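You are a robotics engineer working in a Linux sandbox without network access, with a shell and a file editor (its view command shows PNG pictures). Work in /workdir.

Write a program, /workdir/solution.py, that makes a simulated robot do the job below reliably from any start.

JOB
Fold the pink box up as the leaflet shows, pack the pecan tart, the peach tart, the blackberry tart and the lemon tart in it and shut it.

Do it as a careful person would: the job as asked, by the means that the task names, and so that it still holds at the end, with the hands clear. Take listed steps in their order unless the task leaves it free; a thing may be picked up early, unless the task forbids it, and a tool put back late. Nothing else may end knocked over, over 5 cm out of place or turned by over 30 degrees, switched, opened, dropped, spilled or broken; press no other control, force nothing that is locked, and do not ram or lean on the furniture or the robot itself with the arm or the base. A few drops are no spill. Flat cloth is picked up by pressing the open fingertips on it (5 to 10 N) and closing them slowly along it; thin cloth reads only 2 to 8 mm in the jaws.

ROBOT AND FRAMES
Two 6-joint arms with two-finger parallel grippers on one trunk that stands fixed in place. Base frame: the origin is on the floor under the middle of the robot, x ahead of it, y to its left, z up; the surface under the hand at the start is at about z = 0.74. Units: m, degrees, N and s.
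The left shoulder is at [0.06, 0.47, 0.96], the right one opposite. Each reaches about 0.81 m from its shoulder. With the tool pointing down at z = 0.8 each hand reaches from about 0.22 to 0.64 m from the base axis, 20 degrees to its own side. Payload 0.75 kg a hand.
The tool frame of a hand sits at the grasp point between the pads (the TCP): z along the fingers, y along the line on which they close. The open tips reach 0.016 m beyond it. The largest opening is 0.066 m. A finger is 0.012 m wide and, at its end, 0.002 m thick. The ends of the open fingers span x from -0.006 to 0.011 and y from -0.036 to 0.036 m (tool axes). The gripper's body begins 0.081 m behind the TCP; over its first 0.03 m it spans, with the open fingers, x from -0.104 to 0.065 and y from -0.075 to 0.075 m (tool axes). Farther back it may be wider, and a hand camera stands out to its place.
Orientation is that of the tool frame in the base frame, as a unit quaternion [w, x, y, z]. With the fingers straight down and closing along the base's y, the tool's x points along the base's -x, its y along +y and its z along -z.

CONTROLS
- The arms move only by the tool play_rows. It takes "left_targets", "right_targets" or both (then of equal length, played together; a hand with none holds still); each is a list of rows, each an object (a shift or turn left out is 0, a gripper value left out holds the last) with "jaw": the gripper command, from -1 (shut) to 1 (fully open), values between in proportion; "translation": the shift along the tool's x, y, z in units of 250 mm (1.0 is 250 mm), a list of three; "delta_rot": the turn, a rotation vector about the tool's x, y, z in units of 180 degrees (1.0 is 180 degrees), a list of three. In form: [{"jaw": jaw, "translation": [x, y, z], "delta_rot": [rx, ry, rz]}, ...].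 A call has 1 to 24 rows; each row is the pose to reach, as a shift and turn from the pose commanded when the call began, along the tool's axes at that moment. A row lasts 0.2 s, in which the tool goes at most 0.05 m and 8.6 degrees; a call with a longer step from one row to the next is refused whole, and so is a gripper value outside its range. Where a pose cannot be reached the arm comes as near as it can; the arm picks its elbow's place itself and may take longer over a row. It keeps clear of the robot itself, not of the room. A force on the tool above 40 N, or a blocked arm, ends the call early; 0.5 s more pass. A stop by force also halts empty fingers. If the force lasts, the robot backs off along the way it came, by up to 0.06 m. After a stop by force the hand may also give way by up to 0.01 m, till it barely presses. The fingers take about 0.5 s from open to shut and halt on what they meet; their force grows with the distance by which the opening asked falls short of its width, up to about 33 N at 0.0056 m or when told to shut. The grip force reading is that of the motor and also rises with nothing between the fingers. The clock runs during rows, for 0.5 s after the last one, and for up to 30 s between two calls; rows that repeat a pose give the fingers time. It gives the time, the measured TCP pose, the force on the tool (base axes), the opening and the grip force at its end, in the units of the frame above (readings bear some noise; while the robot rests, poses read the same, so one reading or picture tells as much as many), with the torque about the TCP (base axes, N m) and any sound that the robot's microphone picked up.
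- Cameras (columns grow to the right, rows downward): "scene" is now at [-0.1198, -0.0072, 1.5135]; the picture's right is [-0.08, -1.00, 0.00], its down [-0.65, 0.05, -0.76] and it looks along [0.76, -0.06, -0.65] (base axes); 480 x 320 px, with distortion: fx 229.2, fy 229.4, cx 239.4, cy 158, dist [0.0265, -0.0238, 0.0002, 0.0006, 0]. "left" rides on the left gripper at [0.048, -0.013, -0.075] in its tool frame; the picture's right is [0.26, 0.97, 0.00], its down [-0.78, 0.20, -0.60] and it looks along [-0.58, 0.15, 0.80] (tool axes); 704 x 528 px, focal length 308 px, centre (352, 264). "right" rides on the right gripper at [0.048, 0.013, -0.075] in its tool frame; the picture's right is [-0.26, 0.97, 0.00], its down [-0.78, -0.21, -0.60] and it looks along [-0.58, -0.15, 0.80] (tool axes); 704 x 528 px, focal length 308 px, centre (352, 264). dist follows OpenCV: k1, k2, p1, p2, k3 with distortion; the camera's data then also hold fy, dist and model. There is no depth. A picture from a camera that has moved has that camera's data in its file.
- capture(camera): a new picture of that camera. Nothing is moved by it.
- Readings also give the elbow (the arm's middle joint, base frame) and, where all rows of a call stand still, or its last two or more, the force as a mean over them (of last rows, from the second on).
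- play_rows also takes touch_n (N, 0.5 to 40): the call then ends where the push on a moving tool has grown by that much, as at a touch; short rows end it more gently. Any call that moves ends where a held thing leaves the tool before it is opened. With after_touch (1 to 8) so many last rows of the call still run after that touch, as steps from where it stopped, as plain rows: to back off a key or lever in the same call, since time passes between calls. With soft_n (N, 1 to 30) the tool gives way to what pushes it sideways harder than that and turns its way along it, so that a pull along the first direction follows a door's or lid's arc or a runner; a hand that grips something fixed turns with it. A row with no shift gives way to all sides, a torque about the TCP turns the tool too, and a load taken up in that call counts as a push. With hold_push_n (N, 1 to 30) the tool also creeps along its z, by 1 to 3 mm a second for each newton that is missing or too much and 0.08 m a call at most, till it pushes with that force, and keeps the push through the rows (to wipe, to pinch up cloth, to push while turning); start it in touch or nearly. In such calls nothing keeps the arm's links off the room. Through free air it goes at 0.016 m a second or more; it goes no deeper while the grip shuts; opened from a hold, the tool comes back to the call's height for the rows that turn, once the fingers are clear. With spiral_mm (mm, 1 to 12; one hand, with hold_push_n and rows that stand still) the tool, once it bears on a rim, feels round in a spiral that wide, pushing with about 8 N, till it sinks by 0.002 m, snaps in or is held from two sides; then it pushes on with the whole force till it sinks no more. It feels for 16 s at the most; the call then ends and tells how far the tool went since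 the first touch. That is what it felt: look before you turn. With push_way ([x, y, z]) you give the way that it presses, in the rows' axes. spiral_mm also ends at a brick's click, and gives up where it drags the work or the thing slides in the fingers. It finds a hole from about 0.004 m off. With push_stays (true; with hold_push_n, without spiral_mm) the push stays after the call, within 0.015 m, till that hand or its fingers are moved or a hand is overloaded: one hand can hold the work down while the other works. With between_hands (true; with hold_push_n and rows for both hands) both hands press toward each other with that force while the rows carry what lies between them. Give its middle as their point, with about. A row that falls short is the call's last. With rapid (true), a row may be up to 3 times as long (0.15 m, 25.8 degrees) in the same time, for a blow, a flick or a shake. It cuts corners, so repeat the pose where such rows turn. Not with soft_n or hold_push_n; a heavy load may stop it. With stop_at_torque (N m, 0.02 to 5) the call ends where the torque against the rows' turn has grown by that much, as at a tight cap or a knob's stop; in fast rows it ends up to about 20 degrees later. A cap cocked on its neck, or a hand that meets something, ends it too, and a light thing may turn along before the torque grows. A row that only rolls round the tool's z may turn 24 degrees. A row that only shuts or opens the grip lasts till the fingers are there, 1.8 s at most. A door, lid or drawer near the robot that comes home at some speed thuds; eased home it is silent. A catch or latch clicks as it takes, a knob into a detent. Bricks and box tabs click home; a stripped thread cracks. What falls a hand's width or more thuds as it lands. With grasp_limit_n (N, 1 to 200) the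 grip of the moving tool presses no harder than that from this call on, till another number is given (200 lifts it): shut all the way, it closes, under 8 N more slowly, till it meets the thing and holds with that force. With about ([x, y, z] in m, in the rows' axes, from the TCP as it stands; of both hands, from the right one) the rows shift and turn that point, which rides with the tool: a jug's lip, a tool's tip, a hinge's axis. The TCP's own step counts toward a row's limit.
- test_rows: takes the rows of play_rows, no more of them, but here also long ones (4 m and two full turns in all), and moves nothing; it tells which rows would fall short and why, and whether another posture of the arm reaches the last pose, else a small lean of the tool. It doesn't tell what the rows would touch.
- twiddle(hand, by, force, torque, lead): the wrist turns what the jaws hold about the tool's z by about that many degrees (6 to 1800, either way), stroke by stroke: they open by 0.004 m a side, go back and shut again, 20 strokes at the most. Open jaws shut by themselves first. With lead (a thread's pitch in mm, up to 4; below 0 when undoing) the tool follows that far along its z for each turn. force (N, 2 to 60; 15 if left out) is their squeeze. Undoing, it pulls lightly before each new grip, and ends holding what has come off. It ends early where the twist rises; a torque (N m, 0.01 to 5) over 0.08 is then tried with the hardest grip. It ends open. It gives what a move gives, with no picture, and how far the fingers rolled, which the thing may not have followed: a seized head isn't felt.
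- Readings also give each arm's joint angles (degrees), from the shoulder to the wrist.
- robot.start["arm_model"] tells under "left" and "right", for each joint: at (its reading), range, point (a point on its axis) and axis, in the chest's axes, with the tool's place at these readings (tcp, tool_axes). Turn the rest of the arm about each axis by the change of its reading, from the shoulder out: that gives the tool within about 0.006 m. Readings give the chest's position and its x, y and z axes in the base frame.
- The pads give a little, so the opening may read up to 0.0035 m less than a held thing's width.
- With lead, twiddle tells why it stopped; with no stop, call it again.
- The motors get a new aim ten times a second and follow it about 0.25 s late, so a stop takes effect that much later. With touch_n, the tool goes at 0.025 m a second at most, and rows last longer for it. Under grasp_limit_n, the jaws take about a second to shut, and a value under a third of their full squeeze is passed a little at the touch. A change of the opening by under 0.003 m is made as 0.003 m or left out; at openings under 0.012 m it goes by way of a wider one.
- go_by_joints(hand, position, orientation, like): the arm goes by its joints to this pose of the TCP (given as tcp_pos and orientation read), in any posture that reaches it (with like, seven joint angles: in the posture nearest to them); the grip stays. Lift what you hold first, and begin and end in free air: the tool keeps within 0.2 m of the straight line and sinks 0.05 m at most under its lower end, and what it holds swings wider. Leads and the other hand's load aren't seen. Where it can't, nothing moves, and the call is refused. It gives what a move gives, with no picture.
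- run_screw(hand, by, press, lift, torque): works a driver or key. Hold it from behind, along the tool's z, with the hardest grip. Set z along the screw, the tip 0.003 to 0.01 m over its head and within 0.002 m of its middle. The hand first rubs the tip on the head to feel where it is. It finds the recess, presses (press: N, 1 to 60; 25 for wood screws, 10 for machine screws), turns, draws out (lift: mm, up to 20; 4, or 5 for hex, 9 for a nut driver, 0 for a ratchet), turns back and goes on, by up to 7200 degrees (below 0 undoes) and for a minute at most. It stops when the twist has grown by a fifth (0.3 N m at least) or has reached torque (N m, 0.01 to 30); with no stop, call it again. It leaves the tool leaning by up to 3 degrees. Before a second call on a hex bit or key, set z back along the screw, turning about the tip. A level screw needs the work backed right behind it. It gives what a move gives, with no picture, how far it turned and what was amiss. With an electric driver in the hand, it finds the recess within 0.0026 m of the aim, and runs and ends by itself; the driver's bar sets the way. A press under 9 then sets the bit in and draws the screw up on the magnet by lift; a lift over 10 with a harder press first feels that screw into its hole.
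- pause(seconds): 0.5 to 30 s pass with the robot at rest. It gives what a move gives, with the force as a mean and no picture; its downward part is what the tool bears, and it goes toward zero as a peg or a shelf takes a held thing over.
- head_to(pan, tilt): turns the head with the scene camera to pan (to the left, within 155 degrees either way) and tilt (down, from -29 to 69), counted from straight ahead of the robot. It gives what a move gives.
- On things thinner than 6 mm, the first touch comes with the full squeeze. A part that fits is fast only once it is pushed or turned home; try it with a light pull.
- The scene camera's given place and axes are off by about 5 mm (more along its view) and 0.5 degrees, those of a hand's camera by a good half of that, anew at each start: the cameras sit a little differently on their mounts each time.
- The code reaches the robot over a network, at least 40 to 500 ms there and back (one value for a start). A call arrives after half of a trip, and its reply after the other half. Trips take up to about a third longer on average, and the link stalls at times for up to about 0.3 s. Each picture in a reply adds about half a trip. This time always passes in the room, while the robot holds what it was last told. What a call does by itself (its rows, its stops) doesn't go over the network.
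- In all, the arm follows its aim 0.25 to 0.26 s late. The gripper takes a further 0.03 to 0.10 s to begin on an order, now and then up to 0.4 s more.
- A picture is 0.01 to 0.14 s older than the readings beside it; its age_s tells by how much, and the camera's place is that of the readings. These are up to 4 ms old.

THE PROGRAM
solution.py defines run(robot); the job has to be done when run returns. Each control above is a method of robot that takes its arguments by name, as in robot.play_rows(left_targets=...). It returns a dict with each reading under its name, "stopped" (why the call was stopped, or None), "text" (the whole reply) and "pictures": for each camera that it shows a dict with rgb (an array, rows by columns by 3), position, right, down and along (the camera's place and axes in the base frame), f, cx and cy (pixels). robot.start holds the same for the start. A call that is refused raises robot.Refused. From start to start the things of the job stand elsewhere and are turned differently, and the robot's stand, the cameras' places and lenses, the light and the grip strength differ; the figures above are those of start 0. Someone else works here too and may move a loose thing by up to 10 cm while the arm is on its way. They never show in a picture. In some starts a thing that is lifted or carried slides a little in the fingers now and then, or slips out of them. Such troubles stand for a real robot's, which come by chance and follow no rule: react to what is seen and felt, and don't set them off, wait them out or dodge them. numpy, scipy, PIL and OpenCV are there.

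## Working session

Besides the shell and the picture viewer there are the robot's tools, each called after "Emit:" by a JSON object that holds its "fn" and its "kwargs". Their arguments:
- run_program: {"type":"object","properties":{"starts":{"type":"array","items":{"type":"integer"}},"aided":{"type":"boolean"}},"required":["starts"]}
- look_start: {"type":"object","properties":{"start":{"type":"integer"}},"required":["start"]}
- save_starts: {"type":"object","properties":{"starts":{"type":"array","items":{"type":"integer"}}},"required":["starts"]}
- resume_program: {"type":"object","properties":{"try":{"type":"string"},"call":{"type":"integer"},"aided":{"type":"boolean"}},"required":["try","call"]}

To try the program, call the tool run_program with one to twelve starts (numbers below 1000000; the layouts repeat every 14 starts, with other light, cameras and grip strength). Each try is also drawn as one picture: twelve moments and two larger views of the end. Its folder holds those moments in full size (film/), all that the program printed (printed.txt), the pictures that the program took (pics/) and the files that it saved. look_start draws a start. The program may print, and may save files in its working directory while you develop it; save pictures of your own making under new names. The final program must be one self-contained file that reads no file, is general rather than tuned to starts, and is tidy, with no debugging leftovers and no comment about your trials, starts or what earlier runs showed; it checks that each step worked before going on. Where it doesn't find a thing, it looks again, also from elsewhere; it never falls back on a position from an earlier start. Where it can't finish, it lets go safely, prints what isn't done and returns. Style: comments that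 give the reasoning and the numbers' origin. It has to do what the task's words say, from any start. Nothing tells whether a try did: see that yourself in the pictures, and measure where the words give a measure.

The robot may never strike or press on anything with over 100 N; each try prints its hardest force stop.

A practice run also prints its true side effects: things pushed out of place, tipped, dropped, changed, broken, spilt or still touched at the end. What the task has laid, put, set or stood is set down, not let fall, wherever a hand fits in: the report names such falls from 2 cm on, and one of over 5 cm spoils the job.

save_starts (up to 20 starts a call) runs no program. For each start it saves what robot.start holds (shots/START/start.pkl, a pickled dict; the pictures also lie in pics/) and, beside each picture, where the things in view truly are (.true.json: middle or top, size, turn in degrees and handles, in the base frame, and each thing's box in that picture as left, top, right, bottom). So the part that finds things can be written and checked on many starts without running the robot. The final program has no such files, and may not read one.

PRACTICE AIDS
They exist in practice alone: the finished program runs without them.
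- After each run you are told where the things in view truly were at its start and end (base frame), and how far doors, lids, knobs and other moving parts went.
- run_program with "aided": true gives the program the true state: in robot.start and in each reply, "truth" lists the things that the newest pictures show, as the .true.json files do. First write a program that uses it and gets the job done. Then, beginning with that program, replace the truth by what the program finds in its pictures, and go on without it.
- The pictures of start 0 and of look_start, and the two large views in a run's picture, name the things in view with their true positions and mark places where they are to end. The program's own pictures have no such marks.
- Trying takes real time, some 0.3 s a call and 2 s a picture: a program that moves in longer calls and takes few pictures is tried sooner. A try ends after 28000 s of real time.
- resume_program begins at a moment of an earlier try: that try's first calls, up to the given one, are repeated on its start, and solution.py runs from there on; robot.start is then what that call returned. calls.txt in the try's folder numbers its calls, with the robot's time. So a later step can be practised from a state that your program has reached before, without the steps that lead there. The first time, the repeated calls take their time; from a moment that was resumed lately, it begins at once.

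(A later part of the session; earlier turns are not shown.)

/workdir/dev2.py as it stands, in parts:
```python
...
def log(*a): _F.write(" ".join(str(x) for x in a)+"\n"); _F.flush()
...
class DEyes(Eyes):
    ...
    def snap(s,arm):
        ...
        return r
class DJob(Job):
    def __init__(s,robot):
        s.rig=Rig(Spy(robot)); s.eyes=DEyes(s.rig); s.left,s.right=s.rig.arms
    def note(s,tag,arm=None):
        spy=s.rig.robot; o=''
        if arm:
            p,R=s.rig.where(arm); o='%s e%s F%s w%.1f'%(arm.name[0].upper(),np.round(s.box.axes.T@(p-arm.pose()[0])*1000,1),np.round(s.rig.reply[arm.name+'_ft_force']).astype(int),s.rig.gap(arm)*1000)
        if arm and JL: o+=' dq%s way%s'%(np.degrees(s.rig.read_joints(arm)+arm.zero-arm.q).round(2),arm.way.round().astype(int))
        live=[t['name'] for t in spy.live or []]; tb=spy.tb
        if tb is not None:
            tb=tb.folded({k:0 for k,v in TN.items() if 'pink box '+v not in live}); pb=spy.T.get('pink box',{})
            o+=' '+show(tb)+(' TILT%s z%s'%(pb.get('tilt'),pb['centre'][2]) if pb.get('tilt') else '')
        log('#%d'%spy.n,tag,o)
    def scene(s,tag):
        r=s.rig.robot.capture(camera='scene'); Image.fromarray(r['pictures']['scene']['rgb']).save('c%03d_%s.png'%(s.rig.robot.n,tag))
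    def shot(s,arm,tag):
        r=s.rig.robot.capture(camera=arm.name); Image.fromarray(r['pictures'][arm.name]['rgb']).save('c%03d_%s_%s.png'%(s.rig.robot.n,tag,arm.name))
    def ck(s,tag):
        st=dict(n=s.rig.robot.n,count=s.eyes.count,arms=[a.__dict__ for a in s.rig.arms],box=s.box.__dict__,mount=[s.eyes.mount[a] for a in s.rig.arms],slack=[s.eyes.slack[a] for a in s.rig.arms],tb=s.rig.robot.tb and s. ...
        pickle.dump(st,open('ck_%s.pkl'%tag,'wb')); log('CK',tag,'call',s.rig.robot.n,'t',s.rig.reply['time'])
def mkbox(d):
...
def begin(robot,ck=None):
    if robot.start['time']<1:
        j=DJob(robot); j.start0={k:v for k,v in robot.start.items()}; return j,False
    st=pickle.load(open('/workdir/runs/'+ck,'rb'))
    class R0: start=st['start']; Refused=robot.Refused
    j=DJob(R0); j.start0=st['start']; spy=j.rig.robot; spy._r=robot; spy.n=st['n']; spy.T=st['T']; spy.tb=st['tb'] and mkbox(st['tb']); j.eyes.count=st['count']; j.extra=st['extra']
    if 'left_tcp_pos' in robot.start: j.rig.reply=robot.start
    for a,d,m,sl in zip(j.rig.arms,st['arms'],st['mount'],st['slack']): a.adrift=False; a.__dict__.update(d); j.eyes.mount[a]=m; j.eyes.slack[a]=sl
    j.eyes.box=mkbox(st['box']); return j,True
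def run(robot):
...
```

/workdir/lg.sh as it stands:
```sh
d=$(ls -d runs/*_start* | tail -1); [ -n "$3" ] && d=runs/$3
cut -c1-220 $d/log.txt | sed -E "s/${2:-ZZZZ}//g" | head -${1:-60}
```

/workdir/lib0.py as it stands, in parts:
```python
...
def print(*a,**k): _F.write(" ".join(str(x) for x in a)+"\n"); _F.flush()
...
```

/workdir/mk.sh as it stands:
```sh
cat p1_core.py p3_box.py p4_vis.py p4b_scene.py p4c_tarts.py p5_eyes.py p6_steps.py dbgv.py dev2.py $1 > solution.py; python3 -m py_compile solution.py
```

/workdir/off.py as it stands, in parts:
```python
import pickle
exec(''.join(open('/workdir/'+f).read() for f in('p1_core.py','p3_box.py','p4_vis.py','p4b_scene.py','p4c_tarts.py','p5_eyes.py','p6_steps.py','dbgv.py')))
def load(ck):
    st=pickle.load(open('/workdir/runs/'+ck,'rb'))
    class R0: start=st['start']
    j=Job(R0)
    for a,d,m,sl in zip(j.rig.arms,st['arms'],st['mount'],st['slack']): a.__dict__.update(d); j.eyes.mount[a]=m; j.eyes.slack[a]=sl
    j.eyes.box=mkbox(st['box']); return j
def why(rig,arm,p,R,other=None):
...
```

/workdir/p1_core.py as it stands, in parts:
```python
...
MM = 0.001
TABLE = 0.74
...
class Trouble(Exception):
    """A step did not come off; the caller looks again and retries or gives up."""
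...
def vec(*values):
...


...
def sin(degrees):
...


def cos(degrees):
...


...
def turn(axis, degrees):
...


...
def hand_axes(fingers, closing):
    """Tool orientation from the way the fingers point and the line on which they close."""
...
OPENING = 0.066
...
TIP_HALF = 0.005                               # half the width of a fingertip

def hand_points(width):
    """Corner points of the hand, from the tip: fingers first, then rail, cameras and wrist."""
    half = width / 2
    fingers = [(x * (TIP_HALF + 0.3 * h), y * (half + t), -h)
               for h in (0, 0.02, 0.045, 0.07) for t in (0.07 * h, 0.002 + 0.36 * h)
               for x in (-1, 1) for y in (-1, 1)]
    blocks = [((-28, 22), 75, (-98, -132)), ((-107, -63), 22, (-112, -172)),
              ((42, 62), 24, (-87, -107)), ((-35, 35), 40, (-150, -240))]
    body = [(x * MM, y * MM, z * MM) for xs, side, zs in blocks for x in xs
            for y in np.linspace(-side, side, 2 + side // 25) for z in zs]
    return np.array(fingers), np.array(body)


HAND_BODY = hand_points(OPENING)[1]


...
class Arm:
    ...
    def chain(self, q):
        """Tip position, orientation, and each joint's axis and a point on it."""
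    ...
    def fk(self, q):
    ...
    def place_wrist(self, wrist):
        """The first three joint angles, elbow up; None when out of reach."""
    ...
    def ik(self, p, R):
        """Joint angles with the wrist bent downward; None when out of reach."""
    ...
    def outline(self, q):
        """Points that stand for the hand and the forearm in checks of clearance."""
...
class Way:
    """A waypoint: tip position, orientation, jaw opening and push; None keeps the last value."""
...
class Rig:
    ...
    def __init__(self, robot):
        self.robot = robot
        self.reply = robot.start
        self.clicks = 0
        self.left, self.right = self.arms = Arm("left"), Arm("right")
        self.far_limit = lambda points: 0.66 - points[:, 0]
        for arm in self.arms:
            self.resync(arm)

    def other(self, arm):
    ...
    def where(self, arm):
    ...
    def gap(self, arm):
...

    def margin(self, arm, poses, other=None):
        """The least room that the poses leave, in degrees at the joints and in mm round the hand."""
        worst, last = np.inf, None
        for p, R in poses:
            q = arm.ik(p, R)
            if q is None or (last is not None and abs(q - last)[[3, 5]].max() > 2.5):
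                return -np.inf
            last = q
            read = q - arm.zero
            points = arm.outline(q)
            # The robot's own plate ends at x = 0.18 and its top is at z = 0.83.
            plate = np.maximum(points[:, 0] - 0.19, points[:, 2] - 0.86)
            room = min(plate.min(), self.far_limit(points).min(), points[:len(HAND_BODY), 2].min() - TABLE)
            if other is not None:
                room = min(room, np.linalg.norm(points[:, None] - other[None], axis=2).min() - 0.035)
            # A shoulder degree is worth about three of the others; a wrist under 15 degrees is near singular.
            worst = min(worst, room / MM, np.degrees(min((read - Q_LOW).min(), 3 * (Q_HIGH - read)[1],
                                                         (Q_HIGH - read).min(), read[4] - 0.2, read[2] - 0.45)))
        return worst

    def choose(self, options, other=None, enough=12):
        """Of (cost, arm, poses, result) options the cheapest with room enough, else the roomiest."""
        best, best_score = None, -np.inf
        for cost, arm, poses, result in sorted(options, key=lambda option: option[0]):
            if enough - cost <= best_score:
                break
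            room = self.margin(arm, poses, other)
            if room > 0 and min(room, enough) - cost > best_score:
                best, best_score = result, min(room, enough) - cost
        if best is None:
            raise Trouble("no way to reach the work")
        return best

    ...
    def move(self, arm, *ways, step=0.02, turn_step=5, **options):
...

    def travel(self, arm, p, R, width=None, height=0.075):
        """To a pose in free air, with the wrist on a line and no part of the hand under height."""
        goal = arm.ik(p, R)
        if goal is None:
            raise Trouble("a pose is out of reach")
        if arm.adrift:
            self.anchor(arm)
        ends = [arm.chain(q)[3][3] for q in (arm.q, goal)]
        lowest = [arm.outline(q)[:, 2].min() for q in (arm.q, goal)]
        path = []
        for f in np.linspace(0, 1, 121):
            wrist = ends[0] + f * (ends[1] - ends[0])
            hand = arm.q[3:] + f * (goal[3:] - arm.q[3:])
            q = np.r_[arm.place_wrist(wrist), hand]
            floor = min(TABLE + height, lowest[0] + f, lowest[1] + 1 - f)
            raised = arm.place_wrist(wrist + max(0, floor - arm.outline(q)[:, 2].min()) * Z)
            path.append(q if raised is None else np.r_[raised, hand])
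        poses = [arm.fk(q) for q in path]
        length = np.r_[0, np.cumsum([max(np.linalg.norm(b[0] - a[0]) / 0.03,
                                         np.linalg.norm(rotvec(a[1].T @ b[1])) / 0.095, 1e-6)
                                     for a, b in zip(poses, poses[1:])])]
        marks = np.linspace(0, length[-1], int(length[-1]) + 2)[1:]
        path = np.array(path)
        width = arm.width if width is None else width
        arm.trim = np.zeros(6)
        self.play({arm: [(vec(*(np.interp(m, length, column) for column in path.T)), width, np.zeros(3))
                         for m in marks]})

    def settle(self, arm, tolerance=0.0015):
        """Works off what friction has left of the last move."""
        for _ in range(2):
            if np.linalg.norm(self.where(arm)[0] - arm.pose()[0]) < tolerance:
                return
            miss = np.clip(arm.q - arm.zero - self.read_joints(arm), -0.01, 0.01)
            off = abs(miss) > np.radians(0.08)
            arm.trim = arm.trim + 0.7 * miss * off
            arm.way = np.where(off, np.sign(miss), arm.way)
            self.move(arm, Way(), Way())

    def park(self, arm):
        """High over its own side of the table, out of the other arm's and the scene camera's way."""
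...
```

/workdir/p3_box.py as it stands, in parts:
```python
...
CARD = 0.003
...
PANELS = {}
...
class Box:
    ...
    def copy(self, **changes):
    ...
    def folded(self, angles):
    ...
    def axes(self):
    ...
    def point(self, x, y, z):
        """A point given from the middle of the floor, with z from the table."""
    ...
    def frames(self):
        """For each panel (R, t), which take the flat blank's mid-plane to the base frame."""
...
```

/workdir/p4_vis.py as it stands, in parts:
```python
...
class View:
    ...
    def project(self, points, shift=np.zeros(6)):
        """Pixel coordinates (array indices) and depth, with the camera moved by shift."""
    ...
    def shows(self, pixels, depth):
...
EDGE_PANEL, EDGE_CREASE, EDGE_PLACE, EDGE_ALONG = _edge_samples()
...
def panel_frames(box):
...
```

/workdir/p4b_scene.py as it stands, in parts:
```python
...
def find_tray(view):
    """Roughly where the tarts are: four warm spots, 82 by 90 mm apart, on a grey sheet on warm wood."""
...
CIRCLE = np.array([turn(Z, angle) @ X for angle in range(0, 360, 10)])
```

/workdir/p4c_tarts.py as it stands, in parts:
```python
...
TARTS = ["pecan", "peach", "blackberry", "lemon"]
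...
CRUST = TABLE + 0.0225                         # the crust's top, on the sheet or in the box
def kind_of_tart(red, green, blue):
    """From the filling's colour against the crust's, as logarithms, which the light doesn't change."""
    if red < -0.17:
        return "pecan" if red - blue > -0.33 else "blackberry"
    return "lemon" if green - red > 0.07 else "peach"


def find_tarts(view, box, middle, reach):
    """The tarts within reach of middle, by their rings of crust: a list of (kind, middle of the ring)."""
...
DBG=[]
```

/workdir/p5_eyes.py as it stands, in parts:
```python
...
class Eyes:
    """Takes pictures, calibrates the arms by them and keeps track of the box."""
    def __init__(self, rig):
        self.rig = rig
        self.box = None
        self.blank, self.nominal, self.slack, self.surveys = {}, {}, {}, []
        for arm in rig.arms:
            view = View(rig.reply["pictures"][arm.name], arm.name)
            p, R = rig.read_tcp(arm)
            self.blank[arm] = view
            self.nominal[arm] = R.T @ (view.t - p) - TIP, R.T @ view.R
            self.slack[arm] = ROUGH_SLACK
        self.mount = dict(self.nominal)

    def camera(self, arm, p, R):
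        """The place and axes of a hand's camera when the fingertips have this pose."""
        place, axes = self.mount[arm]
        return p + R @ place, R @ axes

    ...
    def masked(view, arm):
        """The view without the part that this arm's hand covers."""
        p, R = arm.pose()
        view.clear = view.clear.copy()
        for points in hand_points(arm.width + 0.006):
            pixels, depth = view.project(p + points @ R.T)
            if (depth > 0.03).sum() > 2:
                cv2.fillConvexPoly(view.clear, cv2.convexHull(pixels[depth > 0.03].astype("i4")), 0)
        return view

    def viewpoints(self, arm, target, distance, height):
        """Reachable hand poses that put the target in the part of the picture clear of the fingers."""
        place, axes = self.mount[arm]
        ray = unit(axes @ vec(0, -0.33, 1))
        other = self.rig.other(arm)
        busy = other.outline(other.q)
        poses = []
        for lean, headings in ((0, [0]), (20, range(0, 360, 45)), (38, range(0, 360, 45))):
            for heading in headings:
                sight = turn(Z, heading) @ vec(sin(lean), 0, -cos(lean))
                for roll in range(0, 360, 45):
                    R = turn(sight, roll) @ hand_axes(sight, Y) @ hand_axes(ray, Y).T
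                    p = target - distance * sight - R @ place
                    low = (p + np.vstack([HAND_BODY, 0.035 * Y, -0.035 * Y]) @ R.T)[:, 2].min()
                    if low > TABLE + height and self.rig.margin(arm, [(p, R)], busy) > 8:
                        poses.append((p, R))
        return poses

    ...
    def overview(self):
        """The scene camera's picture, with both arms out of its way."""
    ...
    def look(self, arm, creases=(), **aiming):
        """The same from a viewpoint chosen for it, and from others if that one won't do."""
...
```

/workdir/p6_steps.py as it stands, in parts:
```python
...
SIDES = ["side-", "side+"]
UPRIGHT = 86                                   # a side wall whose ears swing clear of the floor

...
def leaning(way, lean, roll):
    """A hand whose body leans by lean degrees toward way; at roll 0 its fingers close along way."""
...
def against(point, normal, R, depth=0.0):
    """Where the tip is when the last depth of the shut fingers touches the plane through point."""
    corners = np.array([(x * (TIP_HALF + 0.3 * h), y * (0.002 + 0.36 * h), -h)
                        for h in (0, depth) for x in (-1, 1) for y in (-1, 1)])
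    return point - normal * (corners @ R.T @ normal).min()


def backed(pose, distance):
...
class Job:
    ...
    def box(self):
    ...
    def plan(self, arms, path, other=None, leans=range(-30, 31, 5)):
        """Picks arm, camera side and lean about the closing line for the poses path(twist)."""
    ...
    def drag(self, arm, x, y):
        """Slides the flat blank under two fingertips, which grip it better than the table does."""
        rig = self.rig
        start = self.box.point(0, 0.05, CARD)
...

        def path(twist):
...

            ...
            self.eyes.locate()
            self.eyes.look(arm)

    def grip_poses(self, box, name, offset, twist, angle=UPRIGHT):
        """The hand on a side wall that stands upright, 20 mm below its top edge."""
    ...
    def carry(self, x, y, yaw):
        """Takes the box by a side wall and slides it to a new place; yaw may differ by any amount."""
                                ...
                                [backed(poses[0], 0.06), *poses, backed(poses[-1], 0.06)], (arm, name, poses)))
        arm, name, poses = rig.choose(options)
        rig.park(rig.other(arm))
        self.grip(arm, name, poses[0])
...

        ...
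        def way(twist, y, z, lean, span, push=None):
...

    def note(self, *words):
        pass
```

```bash
cd /workdir && sed -i 's/red - blue > -0.33/red - blue > -0.38/' p4c_tarts.py && python3 - <<'E'
s=open('p1_core.py').read()
s=s.replace('''def hand_points(width):
    """Corner points of the hand, from the tip: fingers first, then rail, cameras and wrist."""
    half = width / 2
    fingers = [(x * (TIP_HALF + 0.3 * h), y * (half + t), -h)
               for h in (0, 0.02, 0.045, 0.07) for t in (0.07 * h, 0.002 + 0.36 * h)
               for x in (-1, 1) for y in (-1, 1)]
    blocks = [((-28, 22), 75, (-98, -132)), ((-107, -63), 22, (-112, -172)),
              ((42, 62), 24, (-87, -107)), ((-35, 35), 40, (-150, -240))]
    body = [(x * MM, y * MM, z * MM) for xs, side, zs in blocks for x in xs
            for y in np.linspace(-side, side, 2 + side // 25) for z in zs]
    return np.array(fingers), np.array(body)


HAND_BODY = hand_points(OPENING)[1]
''','''# The hand's rail, its two cameras and the wrist, from the tip (mm): x range, half width, z range.
BLOCKS = [((-28, 22), 75, (-132, -98)), ((-107, -63), 22, (-172, -112)),
          ((42, 62), 24, (-107, -87)), ((-35, 35), 40, (-240, -150))]
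HAND_BODY = MM * np.array([(x, y, z) for xs, side, zs in BLOCKS for x in xs
                           for y in np.linspace(-side, side, 2 + side // 25) for z in zs])


def finger_points(width, heights=(0, 0.02, 0.045, 0.07)):
    """Corners of the fingers, which widen by 0.3 a side and thicken by 0.36 per unit from the tip."""
    return np.array([(x * (TIP_HALF + 0.3 * h), y * (width / 2 + t), -h)
                     for h in heights for t in (0.07 * h, 0.002 + 0.36 * h) for x in (-1, 1) for y in (-1, 1)])


def hand_room(points, p, R, width=None):
    """How far the points are from the hand's body, and from its fingers if their opening is given."""
    x, y, z = ((points - p) @ R).T / MM
    gaps = [[x0 - x, x - x1, abs(y) - side, z0 - z, z - z1] for (x0, x1), side, (z0, z1) in BLOCKS]
    if width is not None:
        gaps.append([abs(x) - TIP_HALF / MM + 0.3 * z, abs(y) - width / 2 / MM - 2 + 0.36 * z, z, z, -100 - z])
    return MM * np.max(gaps, axis=1).min(initial=1000)
''')
s=s.replace('''        self.far_limit = lambda points: 0.66 - points[:, 0]
''','''        self.far_limit = lambda points: 0.66 - points[:, 0]
        self.things = lambda: np.zeros((0, 3))  # points of all that stands on the table
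''')
s=s.replace('''    def margin(self, arm, poses, other=None):
        """The least room that the poses leave, in degrees at the joints and in mm round the hand."""
        worst, last = np.inf, None
''','''    def margin(self, arm, poses, other=None, things=None):
        """The least room that the poses leave, in degrees at the joints and in mm round the hand."""
        worst, last = np.inf, None
        things = self.things() if things is None else things
''')
s=s.replace('''            room = min(plate.min(), self.far_limit(points).min(), points[:len(HAND_BODY), 2].min() - TABLE)
''','''            room = min(plate.min(), self.far_limit(points).min(), points[:len(HAND_BODY), 2].min() - TABLE,
                       hand_room(things, p, R))
''')
s=s.replace('''    def choose(self, options, other=None, enough=12):''','''    def choose(self, options, other=None, things=None, enough=12):''')
s=s.replace('''        best, best_score = None, -np.inf
''','''        best, best_score = None, -np.inf
        things = self.things() if things is None else things
''')
s=s.replace("room = self.margin(arm, poses, other)","room = self.margin(arm, poses, other, things)")
old=s[s.index("        ends = [arm.chain(q)[3][3] for q in (arm.q, goal)]"):s.index("        poses = [arm.fk(q) for q in path]")]
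new='''        shares, things = np.linspace(0, 1, 121), self.things()
        wrists = np.linspace(*[arm.chain(q)[3][3] for q in (arm.q, goal)], len(shares))
        hands = np.linspace(arm.q[3:], goal[3:], len(shares))
        needs = []
        for wrist, hand in zip(wrists, hands):
            points = arm.outline(np.r_[arm.place_wrist(wrist), hand])
            over = np.linalg.norm(points[:, None, :2] - things[:, :2], axis=2) < 0.05
            needs.append(max(TABLE + height - points[:, 2].min(),
                             (over * (things[:, 2] + 0.015 - points[:, 2:])).max(initial=0)))
        # Rise ahead of need, and steeply at both ends. A raised wrist is drawn in to stay within reach.
        lifts = np.minimum((needs - abs(shares[:, None] - shares)).max(1), 3 * np.minimum(shares, 1 - shares))
        path = []
        for wrist, hand, lift in zip(wrists - arm.shoulder, hands, lifts):
            reach = max(np.linalg.norm(wrist), 0.58)
            wrist = wrist + lift * Z
            path.append(np.r_[arm.place_wrist(arm.shoulder + wrist * min(1, reach / np.linalg.norm(wrist))), hand])
'''
s=s.replace(old,new)
s=s.replace('''"""To a pose in free air, with the wrist on a line and no part of the hand under height."""''','''"""To a pose in free air: over all things on the table, with no part of the hand under height."""''')
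open('p1_core.py','w').write(s)

s=open('p5_eyes.py').read()
s=s.replace("for points in hand_points(arm.width + 0.006):","for points in (finger_points(arm.width + 0.006), HAND_BODY):")
s=s.replace('''        self.box = None
        self.blank''','''        self.box = None
        self.tarts = []                        # (kind, middle of its crust)
        rig.things = self.things
        self.blank''')
s=s.replace('''    def camera(self, arm, p, R):''','''    def things(self, box=True):
        """Points on the tarts, and on those parts of the box that stand up."""
        points = [centre + 0.027 * CIRCLE[::2] for _, centre in self.tarts] + [np.zeros((0, 3))]
        if box:
            Rs, ts = panel_frames(self.box)
            edges = (np.einsum("nij,nj->ni", Rs[EDGE_PANEL], EDGE_PLACE) + ts[EDGE_PANEL])[::2]
            R, t = self.box.frames()["lid"]
            points += [edges, t + np.array(list(product((-0.036, 0, 0.036), (0.17, 0.21, 0.25), [0]))) @ R.T]
        points = np.vstack(points)
        return points[points[:, 2] > TABLE + 0.012]

    def camera(self, arm, p, R):''')
s=s.replace('''        busy = other.outline(other.q)
''','''        busy, things = other.outline(other.q), self.things()
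''')
s=s.replace('''                    if low > TABLE + height and self.rig.margin(arm, [(p, R)], busy) > 8:
''','''                    if (low > TABLE + height and hand_room(things, p, R, OPENING) > 0.02
                            and self.rig.margin(arm, [(p, R)], busy, things) > 8):
''')
s+='''
    def spot_tarts(self, arm, middle, reach):
        """Notes the tarts that the hand's camera shows round middle, and forgets those that are gone."""
        view = self.snap(arm)
        middle = vec(*middle[:2], CRUST)
        found = find_tarts(view, self.box, middle, reach)

        def replaced(centre):
            in_sight = view.shows(*view.project(centre + 0.03 * CIRCLE)).mean() > 0.8
            return (in_sight and abs(centre - middle).max() < reach
                    or any(np.linalg.norm(centre - new) < 0.045 for _, new in found))

        self.tarts = [tart for tart in self.tarts if not replaced(tart[1])] + found
        return found

    def search_tarts(self, arm, middle, distance=0.26):
        """The same from the nearest viewpoint over middle."""
        poses = self.viewpoints(arm, vec(*middle[:2], CRUST), distance, 0.06)
        if poses:
            pose = min(poses, key=lambda pose: np.linalg.norm(arm.ik(*pose) - arm.q) + 4 * pose[1][2, 2])
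            self.rig.travel(arm, *pose, OPENING)
            self.spot_tarts(arm, middle, 0.14)
'''
open('p5_eyes.py','w').write(s)

s=open('p6_steps.py').read()
s=s.replace('''    corners = np.array([(x * (TIP_HALF + 0.3 * h), y * (0.002 + 0.36 * h), -h)
                        for h in (0, depth) for x in (-1, 1) for y in (-1, 1)])
    return point - normal * (corners @ R.T @ normal).min()
''','''    return point - normal * (finger_points(0, (0, depth)) @ R.T @ normal).min()
''')
s=s.replace('''    def note(self''','''    # -- packing

    def quarter(self, centre):
        """Which quarter of the box a tart fills properly; None if it is elsewhere."""
        local = ((centre - self.box.point(0, 0.002, 0)) @ self.box.axes)[:2]
        # Nearer to the middle it would crowd the others, and farther out a wing would cut into it.
        return tuple(np.sign(local)) if 0.024 < abs(local).min() and abs(local).max() < 0.04 else None

    def tart_options(self, arm, centre, leans, width, things):
        """Ways to hold a tart at centre, 13 mm over its foot, with the fingers clear of the things."""
        options = []
        for heading, lean in product(range(0, 360, 15), leans):
            R = turn(Z, heading) @ hand_axes(-Z, Y) @ turn(Y, lean)
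            p = centre - 0.0055 * Z + 0.005 * R[:, 2]
            q, room = arm.ik(p, R), hand_room(things, p, R, width) / MM
            if q is not None and room > 1:
                options.append((2 * max(9 - room, 0) + 0.3 * abs(q[5]), arm, [(p + 0.07 * Z, R), (p, R)], (p, R, lean)))
        return options

    def plan_tart(self, arm, centre):
        """How to take a tart, and how to set it into a free quarter of the box."""
        rig, eyes = self.rig, self.eyes
        things = eyes.things()
        things = things[(np.linalg.norm(things - centre, axis=1) > 0.028)]
        others = [other for _, other in eyes.tarts if other is not centre]
        slots = [self.box.point(sx * spread, 0.002 + sy * spread, CRUST - TABLE - 0.001)
                 for sx, sy, spread in product((-1, 1), (-1, 1), (0.030, 0.033))
                 if (sx, sy) not in map(self.quarter, others)]
        slots = [slot for slot in slots if all(np.linalg.norm(slot - other) > 0.055 for other in others)]
        width = 0.06 if abs((centre - self.box.point(0, 0, 0)) @ self.box.axes).max() < 0.08 else OPENING
        takes = [(cost + 0.25 * abs(way[2]), *rest, way)
                 for cost, *rest, way in self.tart_options(arm, centre, range(-35, 36, 5), width, things)]
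        for side in (takes, [t for t in takes if t[3][2] > 0], [t for t in takes if t[3][2] < 0]):
            with suppress(Trouble):
                take = rig.choose(side)
                # The tart can swivel between the pads, so the hand may lean a little otherwise at the end.
                puts = [(cost + 0.3 * abs(way[2] - take[2]), *rest, way) for slot in slots for cost, *rest, way
                        in self.tart_options(arm, slot, take[2] + np.arange(-15, 16, 5), 0.057, things)]
                return take[:2], rig.choose(puts)[:2], width
        raise Trouble("no way to get a tart into the box")

    def move_tart(self, arm, centre):
        rig, eyes = self.rig, self.eyes
        (p, R), put, width = self.plan_tart(arm, centre)
        rig.travel(arm, p + 0.07 * Z, R, width)
        # Someone may move it until the last moment, so look again twice on the way down.
        for lift in (0.07, 0.026):
            rig.move(arm, Way(p + lift * Z), Way())
            seen = [new for _, new in eyes.spot_tarts(arm, centre, 0.07) if np.linalg.norm(new - centre) < 0.008]
            if not seen:
                rig.move(arm, Way(p + 0.07 * Z))
                return
            p, centre = p + seen[0] - centre, seen[0]
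        rig.settle(arm)
        rig.move(arm, Way(p), Way(), step=0.012)
        # 4 N holds a tart's weight ten times over, and dents come at 7 N.
        rig.move(arm, Way(width=0), *[Way()] * 5, grasp_limit_n=4)
        self.note("took", arm)
        eyes.tarts = [tart for tart in eyes.tarts if tart[1] is not centre]
        gripped, lead = rig.gap(arm), R.T @ (rig.where(arm)[0] - p)
        with suppress(Stopped):
            if gripped > 0.04:
                # The tart keeps its place between the pads, wherever the hand came to rest.
                p, R = put[0] + put[1] @ (lead * [1, 0, 1]), put[1]
                rig.move(arm, Way(arm.pose()[0] + 0.06 * Z), step=0.012, carrying=True)
                rig.travel(arm, p + 0.06 * Z, R, height=0.068, carrying=True)
                self.note("over", arm)
                if rig.gap(arm) > 0.04:
                    rig.move(arm, Way(p + 0.026 * Z), Way(), step=0.012, carrying=True)
                    rig.settle(arm, carrying=True)
                    rig.move(arm, Way(p), Way(), step=0.006, carrying=True)
                    self.note("put", arm)
        rig.move(arm, Way(width=gripped + 0.006), Way(), Way(), Way(arm.pose()[0] + 0.06 * Z), step=0.012)

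    def pack(self, arm, tray):
        """Sets the tarts into the box in the order asked, each in a quarter of its own."""
        eyes = self.eyes
        self.rig.park(self.rig.other(arm))
        # A tart that was moved or has slipped is looked for on the sheet, on its way, and round about.
        between = (tray + self.box.point(0, 0, 0)) / 2
        places = [tray, between] + [spot + 0.12 * way for spot in (between, tray) for way in (X, -X)] + [tray - 0.13 * Y]
        for _ in range(14):
            eyes.look(arm, SIDES[:0])
            eyes.spot_tarts(arm, self.box.point(0, 0, 0), 0.06)
            if len({self.quarter(centre) for _, centre in eyes.tarts} - {None}) == len(TARTS):
                return
            for place in places:
                if len(eyes.tarts) < len(TARTS):
                    eyes.search_tarts(arm, place)
            loose = [tart for tart in eyes.tarts if self.quarter(tart[1]) is None]
            if not loose:
                raise Trouble("a tart is nowhere to be seen")
            self.move_tart(arm, min(loose, key=lambda tart: TARTS.index(tart[0]))[1])
        raise Trouble("the tarts don't stay where they are set")

    def note(self''')
open('p6_steps.py','w').write(s)
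s=open('p1_core.py').read()
s=s.replace("def travel(self, arm, p, R, width=None, height=0.075):","def travel(self, arm, p, R, width=None, height=0.075, **options):")
s=s.replace('''                         for m in marks]})''','''                         for m in marks]}, **options)''')
s=s.replace("def settle(self, arm, tolerance=0.0015):","def settle(self, arm, **options):").replace("< tolerance:","< 0.0015:").replace("self.move(arm, Way(), Way())\n","self.move(arm, Way(), Way(), **options)\n")
open('p1_core.py','w').write(s)
s=open('dev2.py').read()
s=s.replace("class DJob(Job):","""    def spot_tarts(s,arm,middle,reach):
        DBG.clear(); r=Eyes.spot_tarts(s,arm,middle,reach); T={k:np.array(t['centre']) for k,t in s.rig.robot.T.items() if k.endswith(' tart')}; o=[]
        for (kind,c),g in zip(r,DBG):
            n=min(T,key=lambda n:np.linalg.norm(T[n]-c)) if T else None
            o.append('%s%s %s %s'%(kind[:4],'' if not T or n.startswith(kind) else '!'+n,((c-(T[n] if T else 0))[:2]*1000).round(1),g[:10]))
        log('TARTS%d'%s.count,'; '.join(o),'next',DBG[-1]); return r
class DJob(Job):""")
s=s.replace("extra=getattr(s,'extra',{}))","extra=getattr(s,'extra',{}),tarts=s.eyes.tarts)").replace("j.eyes.box=mkbox(st['box']); return j,True","j.eyes.box=mkbox(st['box']); j.eyes.tarts=st.get('tarts',[]); return j,True")
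open('dev2.py','w').write(s)
E
sed -i "s/j.eyes.box=mkbox(st\['box'\]); return j/j.eyes.box=mkbox(st['box']); j.eyes.tarts=st.get('tarts',[]); return j/" off.py
cat > t9b.py <<'E'
from off import *
import time
j=load('057_start8/ck_tipped.pkl'); rig,eyes=j.rig,j.eyes; L,R=rig.arms
eyes.box=eyes.box.copy(x=0.42,y=-0.04,yaw=0).folded({'back wall':40,'lid':34})
rig.far_limit=lambda pts:0.8-pts[:,0]
for lay in ([(.645,-.215),(.58,-.264),(.699,-.287),(.634,-.336)],[(.453,-.267),(.371,-.269),(.455,-.357),(.373,-.359)]):
  eyes.tarts=[(k,vec(x,y,CRUST)) for k,(x,y) in zip(TARTS,lay)]
  for i in range(4):
    t0=time.time(); c=eyes.tarts[i][1]; take,put,w=j.plan_tart(R,c)
    th=eyes.things(); th=th[np.linalg.norm(th-c,axis=1)>0.028]
    new=put[0]-0.005*put[1][:,2]+0.0055*Z
    print('lean',np.degrees(np.arcsin(take[1][2,0])).round(),np.degrees(np.arcsin(put[1][2,0])).round(),'room',round(hand_room(th,*take,w)*1e3,1),round(hand_room(th,*put,.057)*1e3,1),((new-j.box.point(0,0,0))*1000)[:2].round(),why(rig,R,*put),'%.1fs'%(time.time()-t0))
    eyes.tarts[i]=(TARTS[i],vec(*new[:2],CRUST))
E
python3 t9b.py
```

```text
lean -20.0 -20.0 room 25.0 12.5 [30. 32.] hi 19 q[50 51 67 -3 42  8] 0.2s
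lean 0.0 -5.0 room 18.7 9.6 [-30.  32.] hi 12 q[ 53  58  52   5  72 -98] 0.2s
lean -30.0 -20.0 room 24.1 6.7 [ 33. -31.] hi 12 q[ 52  58  54 -21  73 106] 0.1s
lean 5.0 10.0 room 135.4 5.7 [-30. -28.] hi 14 q[50 56 57  1 78  6] 0.1s
lean 0.0 -5.0 room 19.5 9.6 [-30.  32.] hi 12 q[ 53  58  52   5  72 -98] 0.2s
lean 0.0 10.0 room 19.5 8.8 [30. 32.] hi 12 q[  51   58   53   -4   61 -156] 0.2s
lean 0.0 10.0 room 44.7 5.7 [-30. -28.] hi 14 q[50 56 57  1 78  6] 0.1s
lean 0.0 10.0 room 131.0 4.8 [ 30. -28.] hi 14 q[ 50  56  55 -11  70 -80] 0.1s
```

```bash
cd /workdir && python3 - <<'E'
s=open('p6_steps.py').read()
s=s.replace('''        options = []
        for name, arm, flip, lean, offset in product(SIDES, rig.arms, (0, 180), range(-30, 31, 10), (-0.04, 0, 0.04)):
            if box.angle[name] > 50:
                poses = [self.grip_poses(stage, name, offset, turn(Z, flip) @ turn(Y, lean)) for stage in stages]
''','''        options, things = [], self.eyes.things()
        for name, arm, flip, lean, offset in product(SIDES, rig.arms, (0, 180), range(-30, 31, 10), (-0.04, 0, 0.04)):
            poses = [self.grip_poses(stage, name, offset, turn(Z, flip) @ turn(Y, lean)) for stage in stages]
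            if box.angle[name] > 50 and hand_room(things, *poses[0]) > 0.015:
''')
s=s.replace("arm, name, poses = rig.choose(options)\n        rig.park","arm, name, poses = rig.choose(options, things=self.eyes.things(box=False))\n        rig.park")
s=s.replace("eyes.look(arm, SIDES[:0])","eyes.look(arm)")
open('p6_steps.py','w').write(s)
E
cat > e3.py <<'E'
def main(robot):
    j,done=begin(robot,'057_start8/ck_tipped.pkl'); rig,eyes=j.rig,j.eyes; L,R=rig.arms
    spots,score=find_tray(eyes.overview())
    j.carry(0.42,-0.04,0); j.ck('S3')
    j.pack(R,spots.mean(0)); j.ck('packed'); rig.park(R); j.scene('end')
E
sh mk.sh e3.py
```

```text
(no output)
```

Emit:
{"fn": "resume_program", "kwargs": {"try": "057_start8", "call": 498, "aided": true}}

```text
start 8: the program ran to its end; ended at 1204 s after 88 calls; force stops 0; side effects: tart was dropped, not set down; tart was dropped, not set down; pecan tart was let fall 4 cm into its place; peach tart was let fall 4 cm into its place; blackberry tart was let fall 6 cm into its place; lemon tart was let fall 6 cm into its place; picture: runs/060_start8/film.png
truly, at the start (base frame, m): pink box middle [0.445, 0.049, 0.741], turned 1.0 degrees; pecan tart middle [0.453, -0.267, 0.755], turned -179.0 degrees; pink box inside top [0.445, 0.051, 0.743], turned 1.0 degrees; peach tart middle [0.371, -0.269, 0.755], turned -142.0 degrees; blackberry tart middle [0.455, -0.357, 0.755], turned -105.0 degrees; lemon tart middle [0.373, -0.359, 0.755], turned -68.0 degrees; small baking sheet middle [0.413, -0.313, 0.744], turned -179.0 degrees; pink box left side middle [0.343, 0.048, 0.741], turned to -0.0 degrees (shut 90.0, open 0.0); pink box left front ear middle [0.344, -0.059, 0.741], turned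 to -0.0 degrees (shut 90.0, open 0.0); pink box left back ear middle [0.342, 0.155, 0.741], turned to 0.0 degrees (shut 90.0, open 0.0); pink box front wall middle [0.446, -0.058, 0.741], turned to -0.0 degrees (shut 90.0, open 0.0); pink box wall top middle [0.446, -0.087, 0.741], turned to -0.0 degrees (shut 90.0, open 0.0); pink box inner wall middle [0.446, -0.115, 0.741], turned to 0.0 degrees (shut 90.0, open 0.0); pink box back wall middle [0.444, 0.157, 0.741], turned to -0.0 degrees (shut 90.0, open 0.0); pink box left lid wing middle [0.351, 0.261, 0.741], turned to 0.0 degrees (shut 90.0, open 0.0); pink box right side middle [0.547, 0.05, 0.741], turned to -0.0 degrees (shut 90.0, open 0.0)
truly, at the end (base frame, m): pink box middle [0.417, -0.041, 0.741], turned 0.0 degrees; pecan tart middle [0.388, -0.006, 0.754], turned -59.0 degrees; pink box inside top [0.417, -0.039, 0.743], turned 0.0 degrees; peach tart middle [0.449, -0.005, 0.754], turned -139.0 degrees; blackberry tart middle [0.386, -0.068, 0.754], turned -75.0 degrees; lemon tart middle [0.447, -0.068, 0.754], turned 54.0 degrees; pink box lid flap middle [0.415, 0.221, 0.842], turned to 87.8 degrees (shut 90.0, open 0.0); small baking sheet middle [0.413, -0.313, 0.744], turned -179.0 degrees; pink box left lid wing middle [0.344, 0.153, 0.812], turned to 91.8 degrees (shut 90.0, open 0.0); pink box lid middle [0.416, 0.158, 0.792], turned to -1.0 degrees (shut 90.0, open 0.0); pink box right lid wing middle [0.487, 0.154, 0.812], turned to 91.0 degrees (shut 90.0, open 0.0); pink box wall top middle [0.418, -0.119, 0.793], turned to 79.8 degrees (shut 90.0, open 0.0); pink box front wall middle [0.418, -0.122, 0.767], turned to 89.5 degrees (shut 90.0, open 0.0); pink box inner wall middle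 [0.418, -0.115, 0.768], turned to 99.3 degrees (shut 90.0, open 0.0)
truly, parts that move: pink box left side turns from 90 (shut) to 0 (open) degrees: -0 at the start, -0 to 89.4 on the way, 88.9 at the end; pink box left front ear turns from 90 (shut) to 0 (open) degrees: -0 at the start, -0 to 89.6 on the way, 89.6 at the end; pink box left back ear turns from 90 (shut) to 0 (open) degrees: 0 at the start, 0 to 82.7 on the way, 81.6 at the end; pink box front wall turns from 90 (shut) to 0 (open) degrees: -0 at the start, -0 to 89.5 on the way, 89.5 at the end; pink box wall top turns from 90 (shut) to 0 (open) degrees: -0 at the start, -0 to 79.8 on the way, 79.8 at the end; pink box inner wall turns from 90 (shut) to 0 (open) degrees: 0 at the start, 0 to 99.4 on the way, 99.3 at the end; pink box back wall turns from 90 (shut) to 0 (open) degrees: -0 at the start, -0 to 24.7 on the way, 24.1 at the end; pink box left lid wing turns from 90 (shut) to 0 (open) degrees: 0 at the start, 0 to 91.8 on the way, 91.8 at the end
```

```bash
cd /workdir && sh lg.sh 70 ' (S[-+]|FE[-+]|FW|BE[-+]|WT|IW|W[-+]|FL|BW|LID)=-?[0-9]+'; sed -n '556,575p' runs/060_start8/calls.txt | cut -c1-200
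```

```text
#503 grip L e[ 0.2 -0.2 -0.9] F[ 1 -2  7] w2.0 (429.0 40.0 1.0) TILT2 z0.745
#504 carried L e[-1.3  0.6  0. ] F[-6 13  0] w2.0 (418.0 -41.0 0.0) TILT2 z0.746
LOOK68  (417.7 -36.9 0.5) sup 211/245 sd 0.5 0.4 | true (417.0 -41.0 0.0)
CK S3 call 507 t 1075.5
LOOK69  (417.6 -36.0 0.8)  sup 120/139 sd  | true (417.0 -41.0 0.0) 
TARTS70  next 0.2
TARTS71 lemo [3.6 1.6] 1.00 r26.6; blac [4.1 1.4] 1.00 r26.8; peca [3.6 1.9] 1.00 r26.7; peac [3.4 1.9] 1.00 r26.4 next 0.27
TARTS72 peca [2.5 2.4] 1.00 r26.4 next 0.35
TARTS73 peca [2.8 2.4] 0.97 r26.6 next 0.39
#522 took R e[-1.2 -0.2 -1.5] F[-2 -3  3] w42.5 (417.0 -41.0 0.0)
#524 over R e[-1.4 -0.6 -0.2] F[ -8 -11   0] w43.3 (417.0 -41.0 0.0)
#528 put R e[-0.5 -0.4  0.4] F[-2 -3  3] w43.3 (417.0 -41.0 0.0)
LOOK74  (418.2 -36.4 0.6)  sup 141/159 sd  | true (417.0 -41.0 0.0) 
TARTS75 peca [0.8 4.5] 1.00 r26.6 next 0.18
TARTS76 peac [3.  1.9] 1.00 r26.5 next 0.3
TARTS77 peac [2.8 2.5] 1.00 r26.5 next 0.43
#539 took R e[-1.7  0.1 -0.4] F[0 0 5] w43.7 (417.0 -41.0 0.0)
#541 over R e[-1.9 -1.1  1.3] F[-8 -9  0] w43.7 (417.0 -41.0 0.0)
#545 put R e[-1.   1.3  1.5] F[2 0 4] w43.7 (417.0 -41.0 0.0)
LOOK78  (417.9 -37.5 0.5)  sup 163/185 sd  | true (417.0 -41.0 0.0) 
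TARTS79 peac [1.5 3.2] 1.00 r26.7; peca [1.5 3.2] 1.00 r26.4 next 0.11
TARTS80 blac [3.4 1.7] 1.00 r26.5 next 0.32
TARTS81 blac [3.9 1.8] 1.00 r26.5 next 0.31
#557 took R e[-1.1 -0.6 -2. ] F[ 0 -1  3] w42.1 (417.0 -41.0 0.0)
#559 over R e[-3.9  0.3 -0.7] F[ -8 -10   0] w42.5 (417.0 -41.0 0.0)
#563 put R e[-0.6  1.   0.6] F[ 0 -1  4] w42.5 (417.0 -41.0 0.0)
LOOK82  (417.8 -38.0 0.6)  sup 150/175 sd  | true (417.0 -41.0 0.0) 
TARTS83 peac [1.4 2.7] 1.00 r26.7; peca [1.5 2.3] 1.00 r26.4; blac [1.6 3. ] 1.00 r26.3 next 0.21
TARTS84 lemo [3.5 1.9] 1.00 r26.5 next 0.18
TARTS85 lemo [3.9 1.9] 1.00 r26.5 next 0.31
#575 took R e[-1.6  0.9 -2. ] F[0 0 2] w41.0 (417.0 -41.0 0.0)
#577 over R e[-1.6 -0.3 -0.5] F[ -8 -10   0] w41.7 (417.0 -41.0 0.0)
#579 put R e[-0.1  0.1  0.5] F[0 0 3] w41.7 (417.0 -41.0 0.0)
LOOK86  (418.7 -39.3 0.6)  sup 152/178 sd  | true (417.0 -41.0 0.0) 
TARTS87 peca [1.2 2.3] 1.00 r26.6; peac [1.  2.1] 1.00 r26.4; lemo [0.7 2.6] 1.00 r26.3; blac [1.3 2.8] 1.00 r26.4 next 0.24
CK packed call 583 t 1195.9
556 1151.2 s play_rows
557 1154.7 s play_rows
558 1156.3 s play_rows
559 1159.2 s play_rows
560 1160.5 s play_rows
561 1161.7 s play_rows
562 1162.7 s play_rows
563 1164.5 s play_rows
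564 1167.3 s play_rows
565 1168.7 s play_rows
566 1168.8 s capture
567 1169.3 s capture
568 1172.4 s play_rows
569 1173.4 s play_rows
570 1173.5 s capture
571 1175.0 s play_rows
572 1175.0 s capture
573 1176.1 s play_rows
574 1177.5 s play_rows
575 1181.6 s play_rows
```

```bash
cd /workdir && python3 - <<'E'
s=open('p6_steps.py').read()
s=s.replace("rig.move(arm, Way(width=gripped + 0.006), Way(), Way(), Way(arm.pose()[0] + 0.06 * Z), step=0.012)",
"""# The cup tapers, so the jaws open past its rim before they rise.
        rig.move(arm, Way(width=RELEASE), *[Way()] * 3, Way(arm.pose()[0] + 0.06 * Z), step=0.012)""")
s=s.replace("np.arange(-15, 16, 5), 0.057, things)","np.arange(-15, 16, 5), RELEASE, things)")
s=s.replace("width = 0.06 if","width = RELEASE if")
s=s.replace("gripped, lead = rig.gap(arm), R.T","lead = R.T").replace("if gripped > 0.04:","if rig.gap(arm) > 0.034:").replace("if rig.gap(arm) > 0.04:","if rig.gap(arm) > 0.034:")
s=s.replace('''UPRIGHT = 86 ''','''RELEASE = 0.058                                # an opening that clears a tart's rim by 3.5 mm a side
UPRIGHT = 86 ''')
open('p6_steps.py','w').write(s)
E
cat > e3.py <<'E'
def main(robot):
    j,done=begin(robot,'060_start8/ck_S3.pkl'); rig,eyes=j.rig,j.eyes; L,R=rig.arms
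    j.pack(R,vec(0.413,-0.313,TABLE)); j.ck('packed'); rig.park(R); j.scene('end')
E
sh mk.sh e3.py
```

```text
(no output)
```

Emit:
{"fn": "resume_program", "kwargs": {"try": "060_start8", "call": 507, "aided": true}}

```text
start 8: the program ran to its end; ended at 1196 s after 75 calls; force stops 0; side effects: none; picture: runs/061_start8/film.png
truly, at the start (base frame, m): pink box middle [0.445, 0.049, 0.741], turned 1.0 degrees; pecan tart middle [0.453, -0.267, 0.755], turned -179.0 degrees; pink box inside top [0.445, 0.051, 0.743], turned 1.0 degrees; peach tart middle [0.371, -0.269, 0.755], turned -142.0 degrees; blackberry tart middle [0.455, -0.357, 0.755], turned -105.0 degrees; lemon tart middle [0.373, -0.359, 0.755], turned -68.0 degrees; small baking sheet middle [0.413, -0.313, 0.744], turned -179.0 degrees; pink box left side middle [0.343, 0.048, 0.741], turned to -0.0 degrees (shut 90.0, open 0.0); pink box left front ear middle [0.344, -0.059, 0.741], turned to -0.0 degrees (shut 90.0, open 0.0); pink box left back ear middle [0.342, 0.155, 0.741], turned to 0.0 degrees (shut 90.0, open 0.0); pink box front wall middle [0.446, -0.058, 0.741], turned to -0.0 degrees (shut 90.0, open 0.0); pink box wall top middle [0.446, -0.087, 0.741], turned to -0.0 degrees (shut 90.0, open 0.0); pink box inner wall middle [0.446, -0.115, 0.741], turned to 0.0 degrees (shut 90.0, open 0.0); pink box back wall middle [0.444, 0.157, 0.741], turned to -0.0 degrees (shut 90.0, open 0.0); pink box left lid wing middle [0.351, 0.261, 0.741], turned to 0.0 degrees (shut 90.0, open 0.0); pink box right side middle [0.547, 0.05, 0.741], turned to -0.0 degrees (shut 90.0, open 0.0)
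truly, at the end (base frame, m): pink box middle [0.417, -0.041, 0.741], turned 0.0 degrees; pecan tart middle [0.386, -0.006, 0.754], turned 121.0 degrees; pink box inside top [0.417, -0.039, 0.743], turned 0.0 degrees; peach tart middle [0.446, -0.01, 0.754], turned -140.0 degrees; blackberry tart middle [0.387, -0.069, 0.754], turned -76.0 degrees; lemon tart middle [0.447, -0.07, 0.754], turned 56.0 degrees; pink box lid flap middle [0.415, 0.221, 0.842], turned to 87.8 degrees (shut 90.0, open 0.0); small baking sheet middle [0.413, -0.313, 0.744], turned -179.0 degrees; pink box left lid wing middle [0.344, 0.153, 0.812], turned to 91.8 degrees (shut 90.0, open 0.0); pink box lid middle [0.416, 0.158, 0.792], turned to -1.0 degrees (shut 90.0, open 0.0); pink box right lid wing middle [0.487, 0.154, 0.812], turned to 91.0 degrees (shut 90.0, open 0.0); pink box wall top middle [0.418, -0.119, 0.793], turned to 79.8 degrees (shut 90.0, open 0.0); pink box front wall middle [0.418, -0.122, 0.767], turned to 89.5 degrees (shut 90.0, open 0.0); pink box inner wall middle [0.418, -0.115, 0.768], turned to 99.3 degrees (shut 90.0, open 0.0)
truly, parts that move: pink box left side turns from 90 (shut) to 0 (open) degrees: -0 at the start, -0 to 89.4 on the way, 88.9 at the end; pink box left front ear turns from 90 (shut) to 0 (open) degrees: -0 at the start, -0 to 89.6 on the way, 89.6 at the end; pink box left back ear turns from 90 (shut) to 0 (open) degrees: 0 at the start, 0 to 82.7 on the way, 81.6 at the end; pink box front wall turns from 90 (shut) to 0 (open) degrees: -0 at the start, -0 to 89.5 on the way, 89.5 at the end; pink box wall top turns from 90 (shut) to 0 (open) degrees: -0 at the start, -0 to 79.8 on the way, 79.8 at the end; pink box inner wall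 turns from 90 (shut) to 0 (open) degrees: 0 at the start, 0 to 99.4 on the way, 99.3 at the end; pink box back wall turns from 90 (shut) to 0 (open) degrees: -0 at the start, -0 to 24.7 on the way, 24.1 at the end; pink box left lid wing turns from 90 (shut) to 0 (open) degrees: 0 at the start, 0 to 91.8 on the way, 91.8 at the end
```

```bash
cd /workdir && grep CK runs/061_start8/log.txt; cat > e2.py <<'E'
def main(robot):
    j,done=begin(robot,'061_start8/ck_packed.pkl'); rig,eyes=j.rig,j.eyes; L,R=rig.arms
    box=j.box; back=box.axes@Y; across=box.axes@X; bw=box.angle['back wall']
    def horn(twist,span=0.019):
        Rm=leaning(-back,35,0); return box.point(0,-0.083,0.036)-span/2*Rm[:,1]+TIP_HALF*abs((Rm@twist)[2,0])*Z,Rm@twist
    tw=j.plan([R],lambda t:[backed(horn(t),0.06),horn(t)])[1]
    p,Rr=horn(tw); rig.travel(R,p+0.06*Z,Rr,0.03)
    rig.move(R,Way(p+0.004*Z),Way()); rig.settle(R); rig.move(R,Way(width=0.019),Way(),Way(p),Way()); j.note('horn',R)
    def corner(name,a,b):
        F,t=box.folded({'back wall':a,'lid':b}).frames()[name]; return t+F@vec(0,PANELS[name][1][:,1].max(),-CARD/2)
    def behind(Rm,a,b,depth):
        e=max(a+b,67); d=cos(e)*back+sin(e)*Z
        return against(corner('lid',a,b)-depth*d,sin(e)*back-cos(e)*Z,Rm)
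    A=[(a,max(0,(a-30)/8),0.055) for a in (bw-6,30,40,50,60,70,80,90)]
    D=[(90,b,d) for b,d in ((20,0.05),(30,0.047),(40,0.044),(50,0.041),(58,0.038),(66,0.036),(74,0.034),(82,0.032),(90,0.03))]
    opts=[]
    for lean,roll in product((42,38,34),(90,270)):
        Rm=leaning(back,lean,roll); poses=[(behind(Rm,*s),Rm) for s in A+D]
        if Rm[2,0]>0: opts.append((42-lean,L,poses,Rm))
    Rm=rig.choose(opts,things=np.zeros((0,3)))
    first=behind(Rm,*A[0]); rig.travel(L,first+0.07*back+0.03*Z,Rm,0); rig.move(L,Way(first+0.02*back))
    def go(st,push=0*Z,n=1):
        rig.move(L,*[Way(behind(Rm,*s),push=push) for s in st],*[Way()]*n,step=0.008); j.note(str(st[-1]),L)
    go(A[:2]); go(A[2:4]); go(A[4:6]); go(A[6:]); j.scene('A'); go(D[:2]); go(D[2:4]);  j.scene('B'); j.ck('C')
    go(D[4:5],-1*back); go(D[5:6],-1*back-2*Z); go(D[6:7],-back-3*Z); go(D[7:8],-back-3*Z); j.note('R',R); j.scene('D2'); j.ck('D')
    rig.move(R,Way(push=0*Z),Way(*backed(R.pose(),0.06))); j.note('R off',L)
    go(D[8:],-1*back-8*Z,3); j.scene('shut'); j.ck('shut')
    rig.move(L,Way(push=0*Z),Way(behind(Rm,*D[-1])+0.01*Z),Way()); j.note('lift10',L)
    rig.move(L,Way(behind(Rm,*D[-1])+0.04*Z),Way()); j.note('lift40',L); j.scene('end')
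E
sh mk.sh e2.py
```

```text
CK packed call 579 t 1188.6
```

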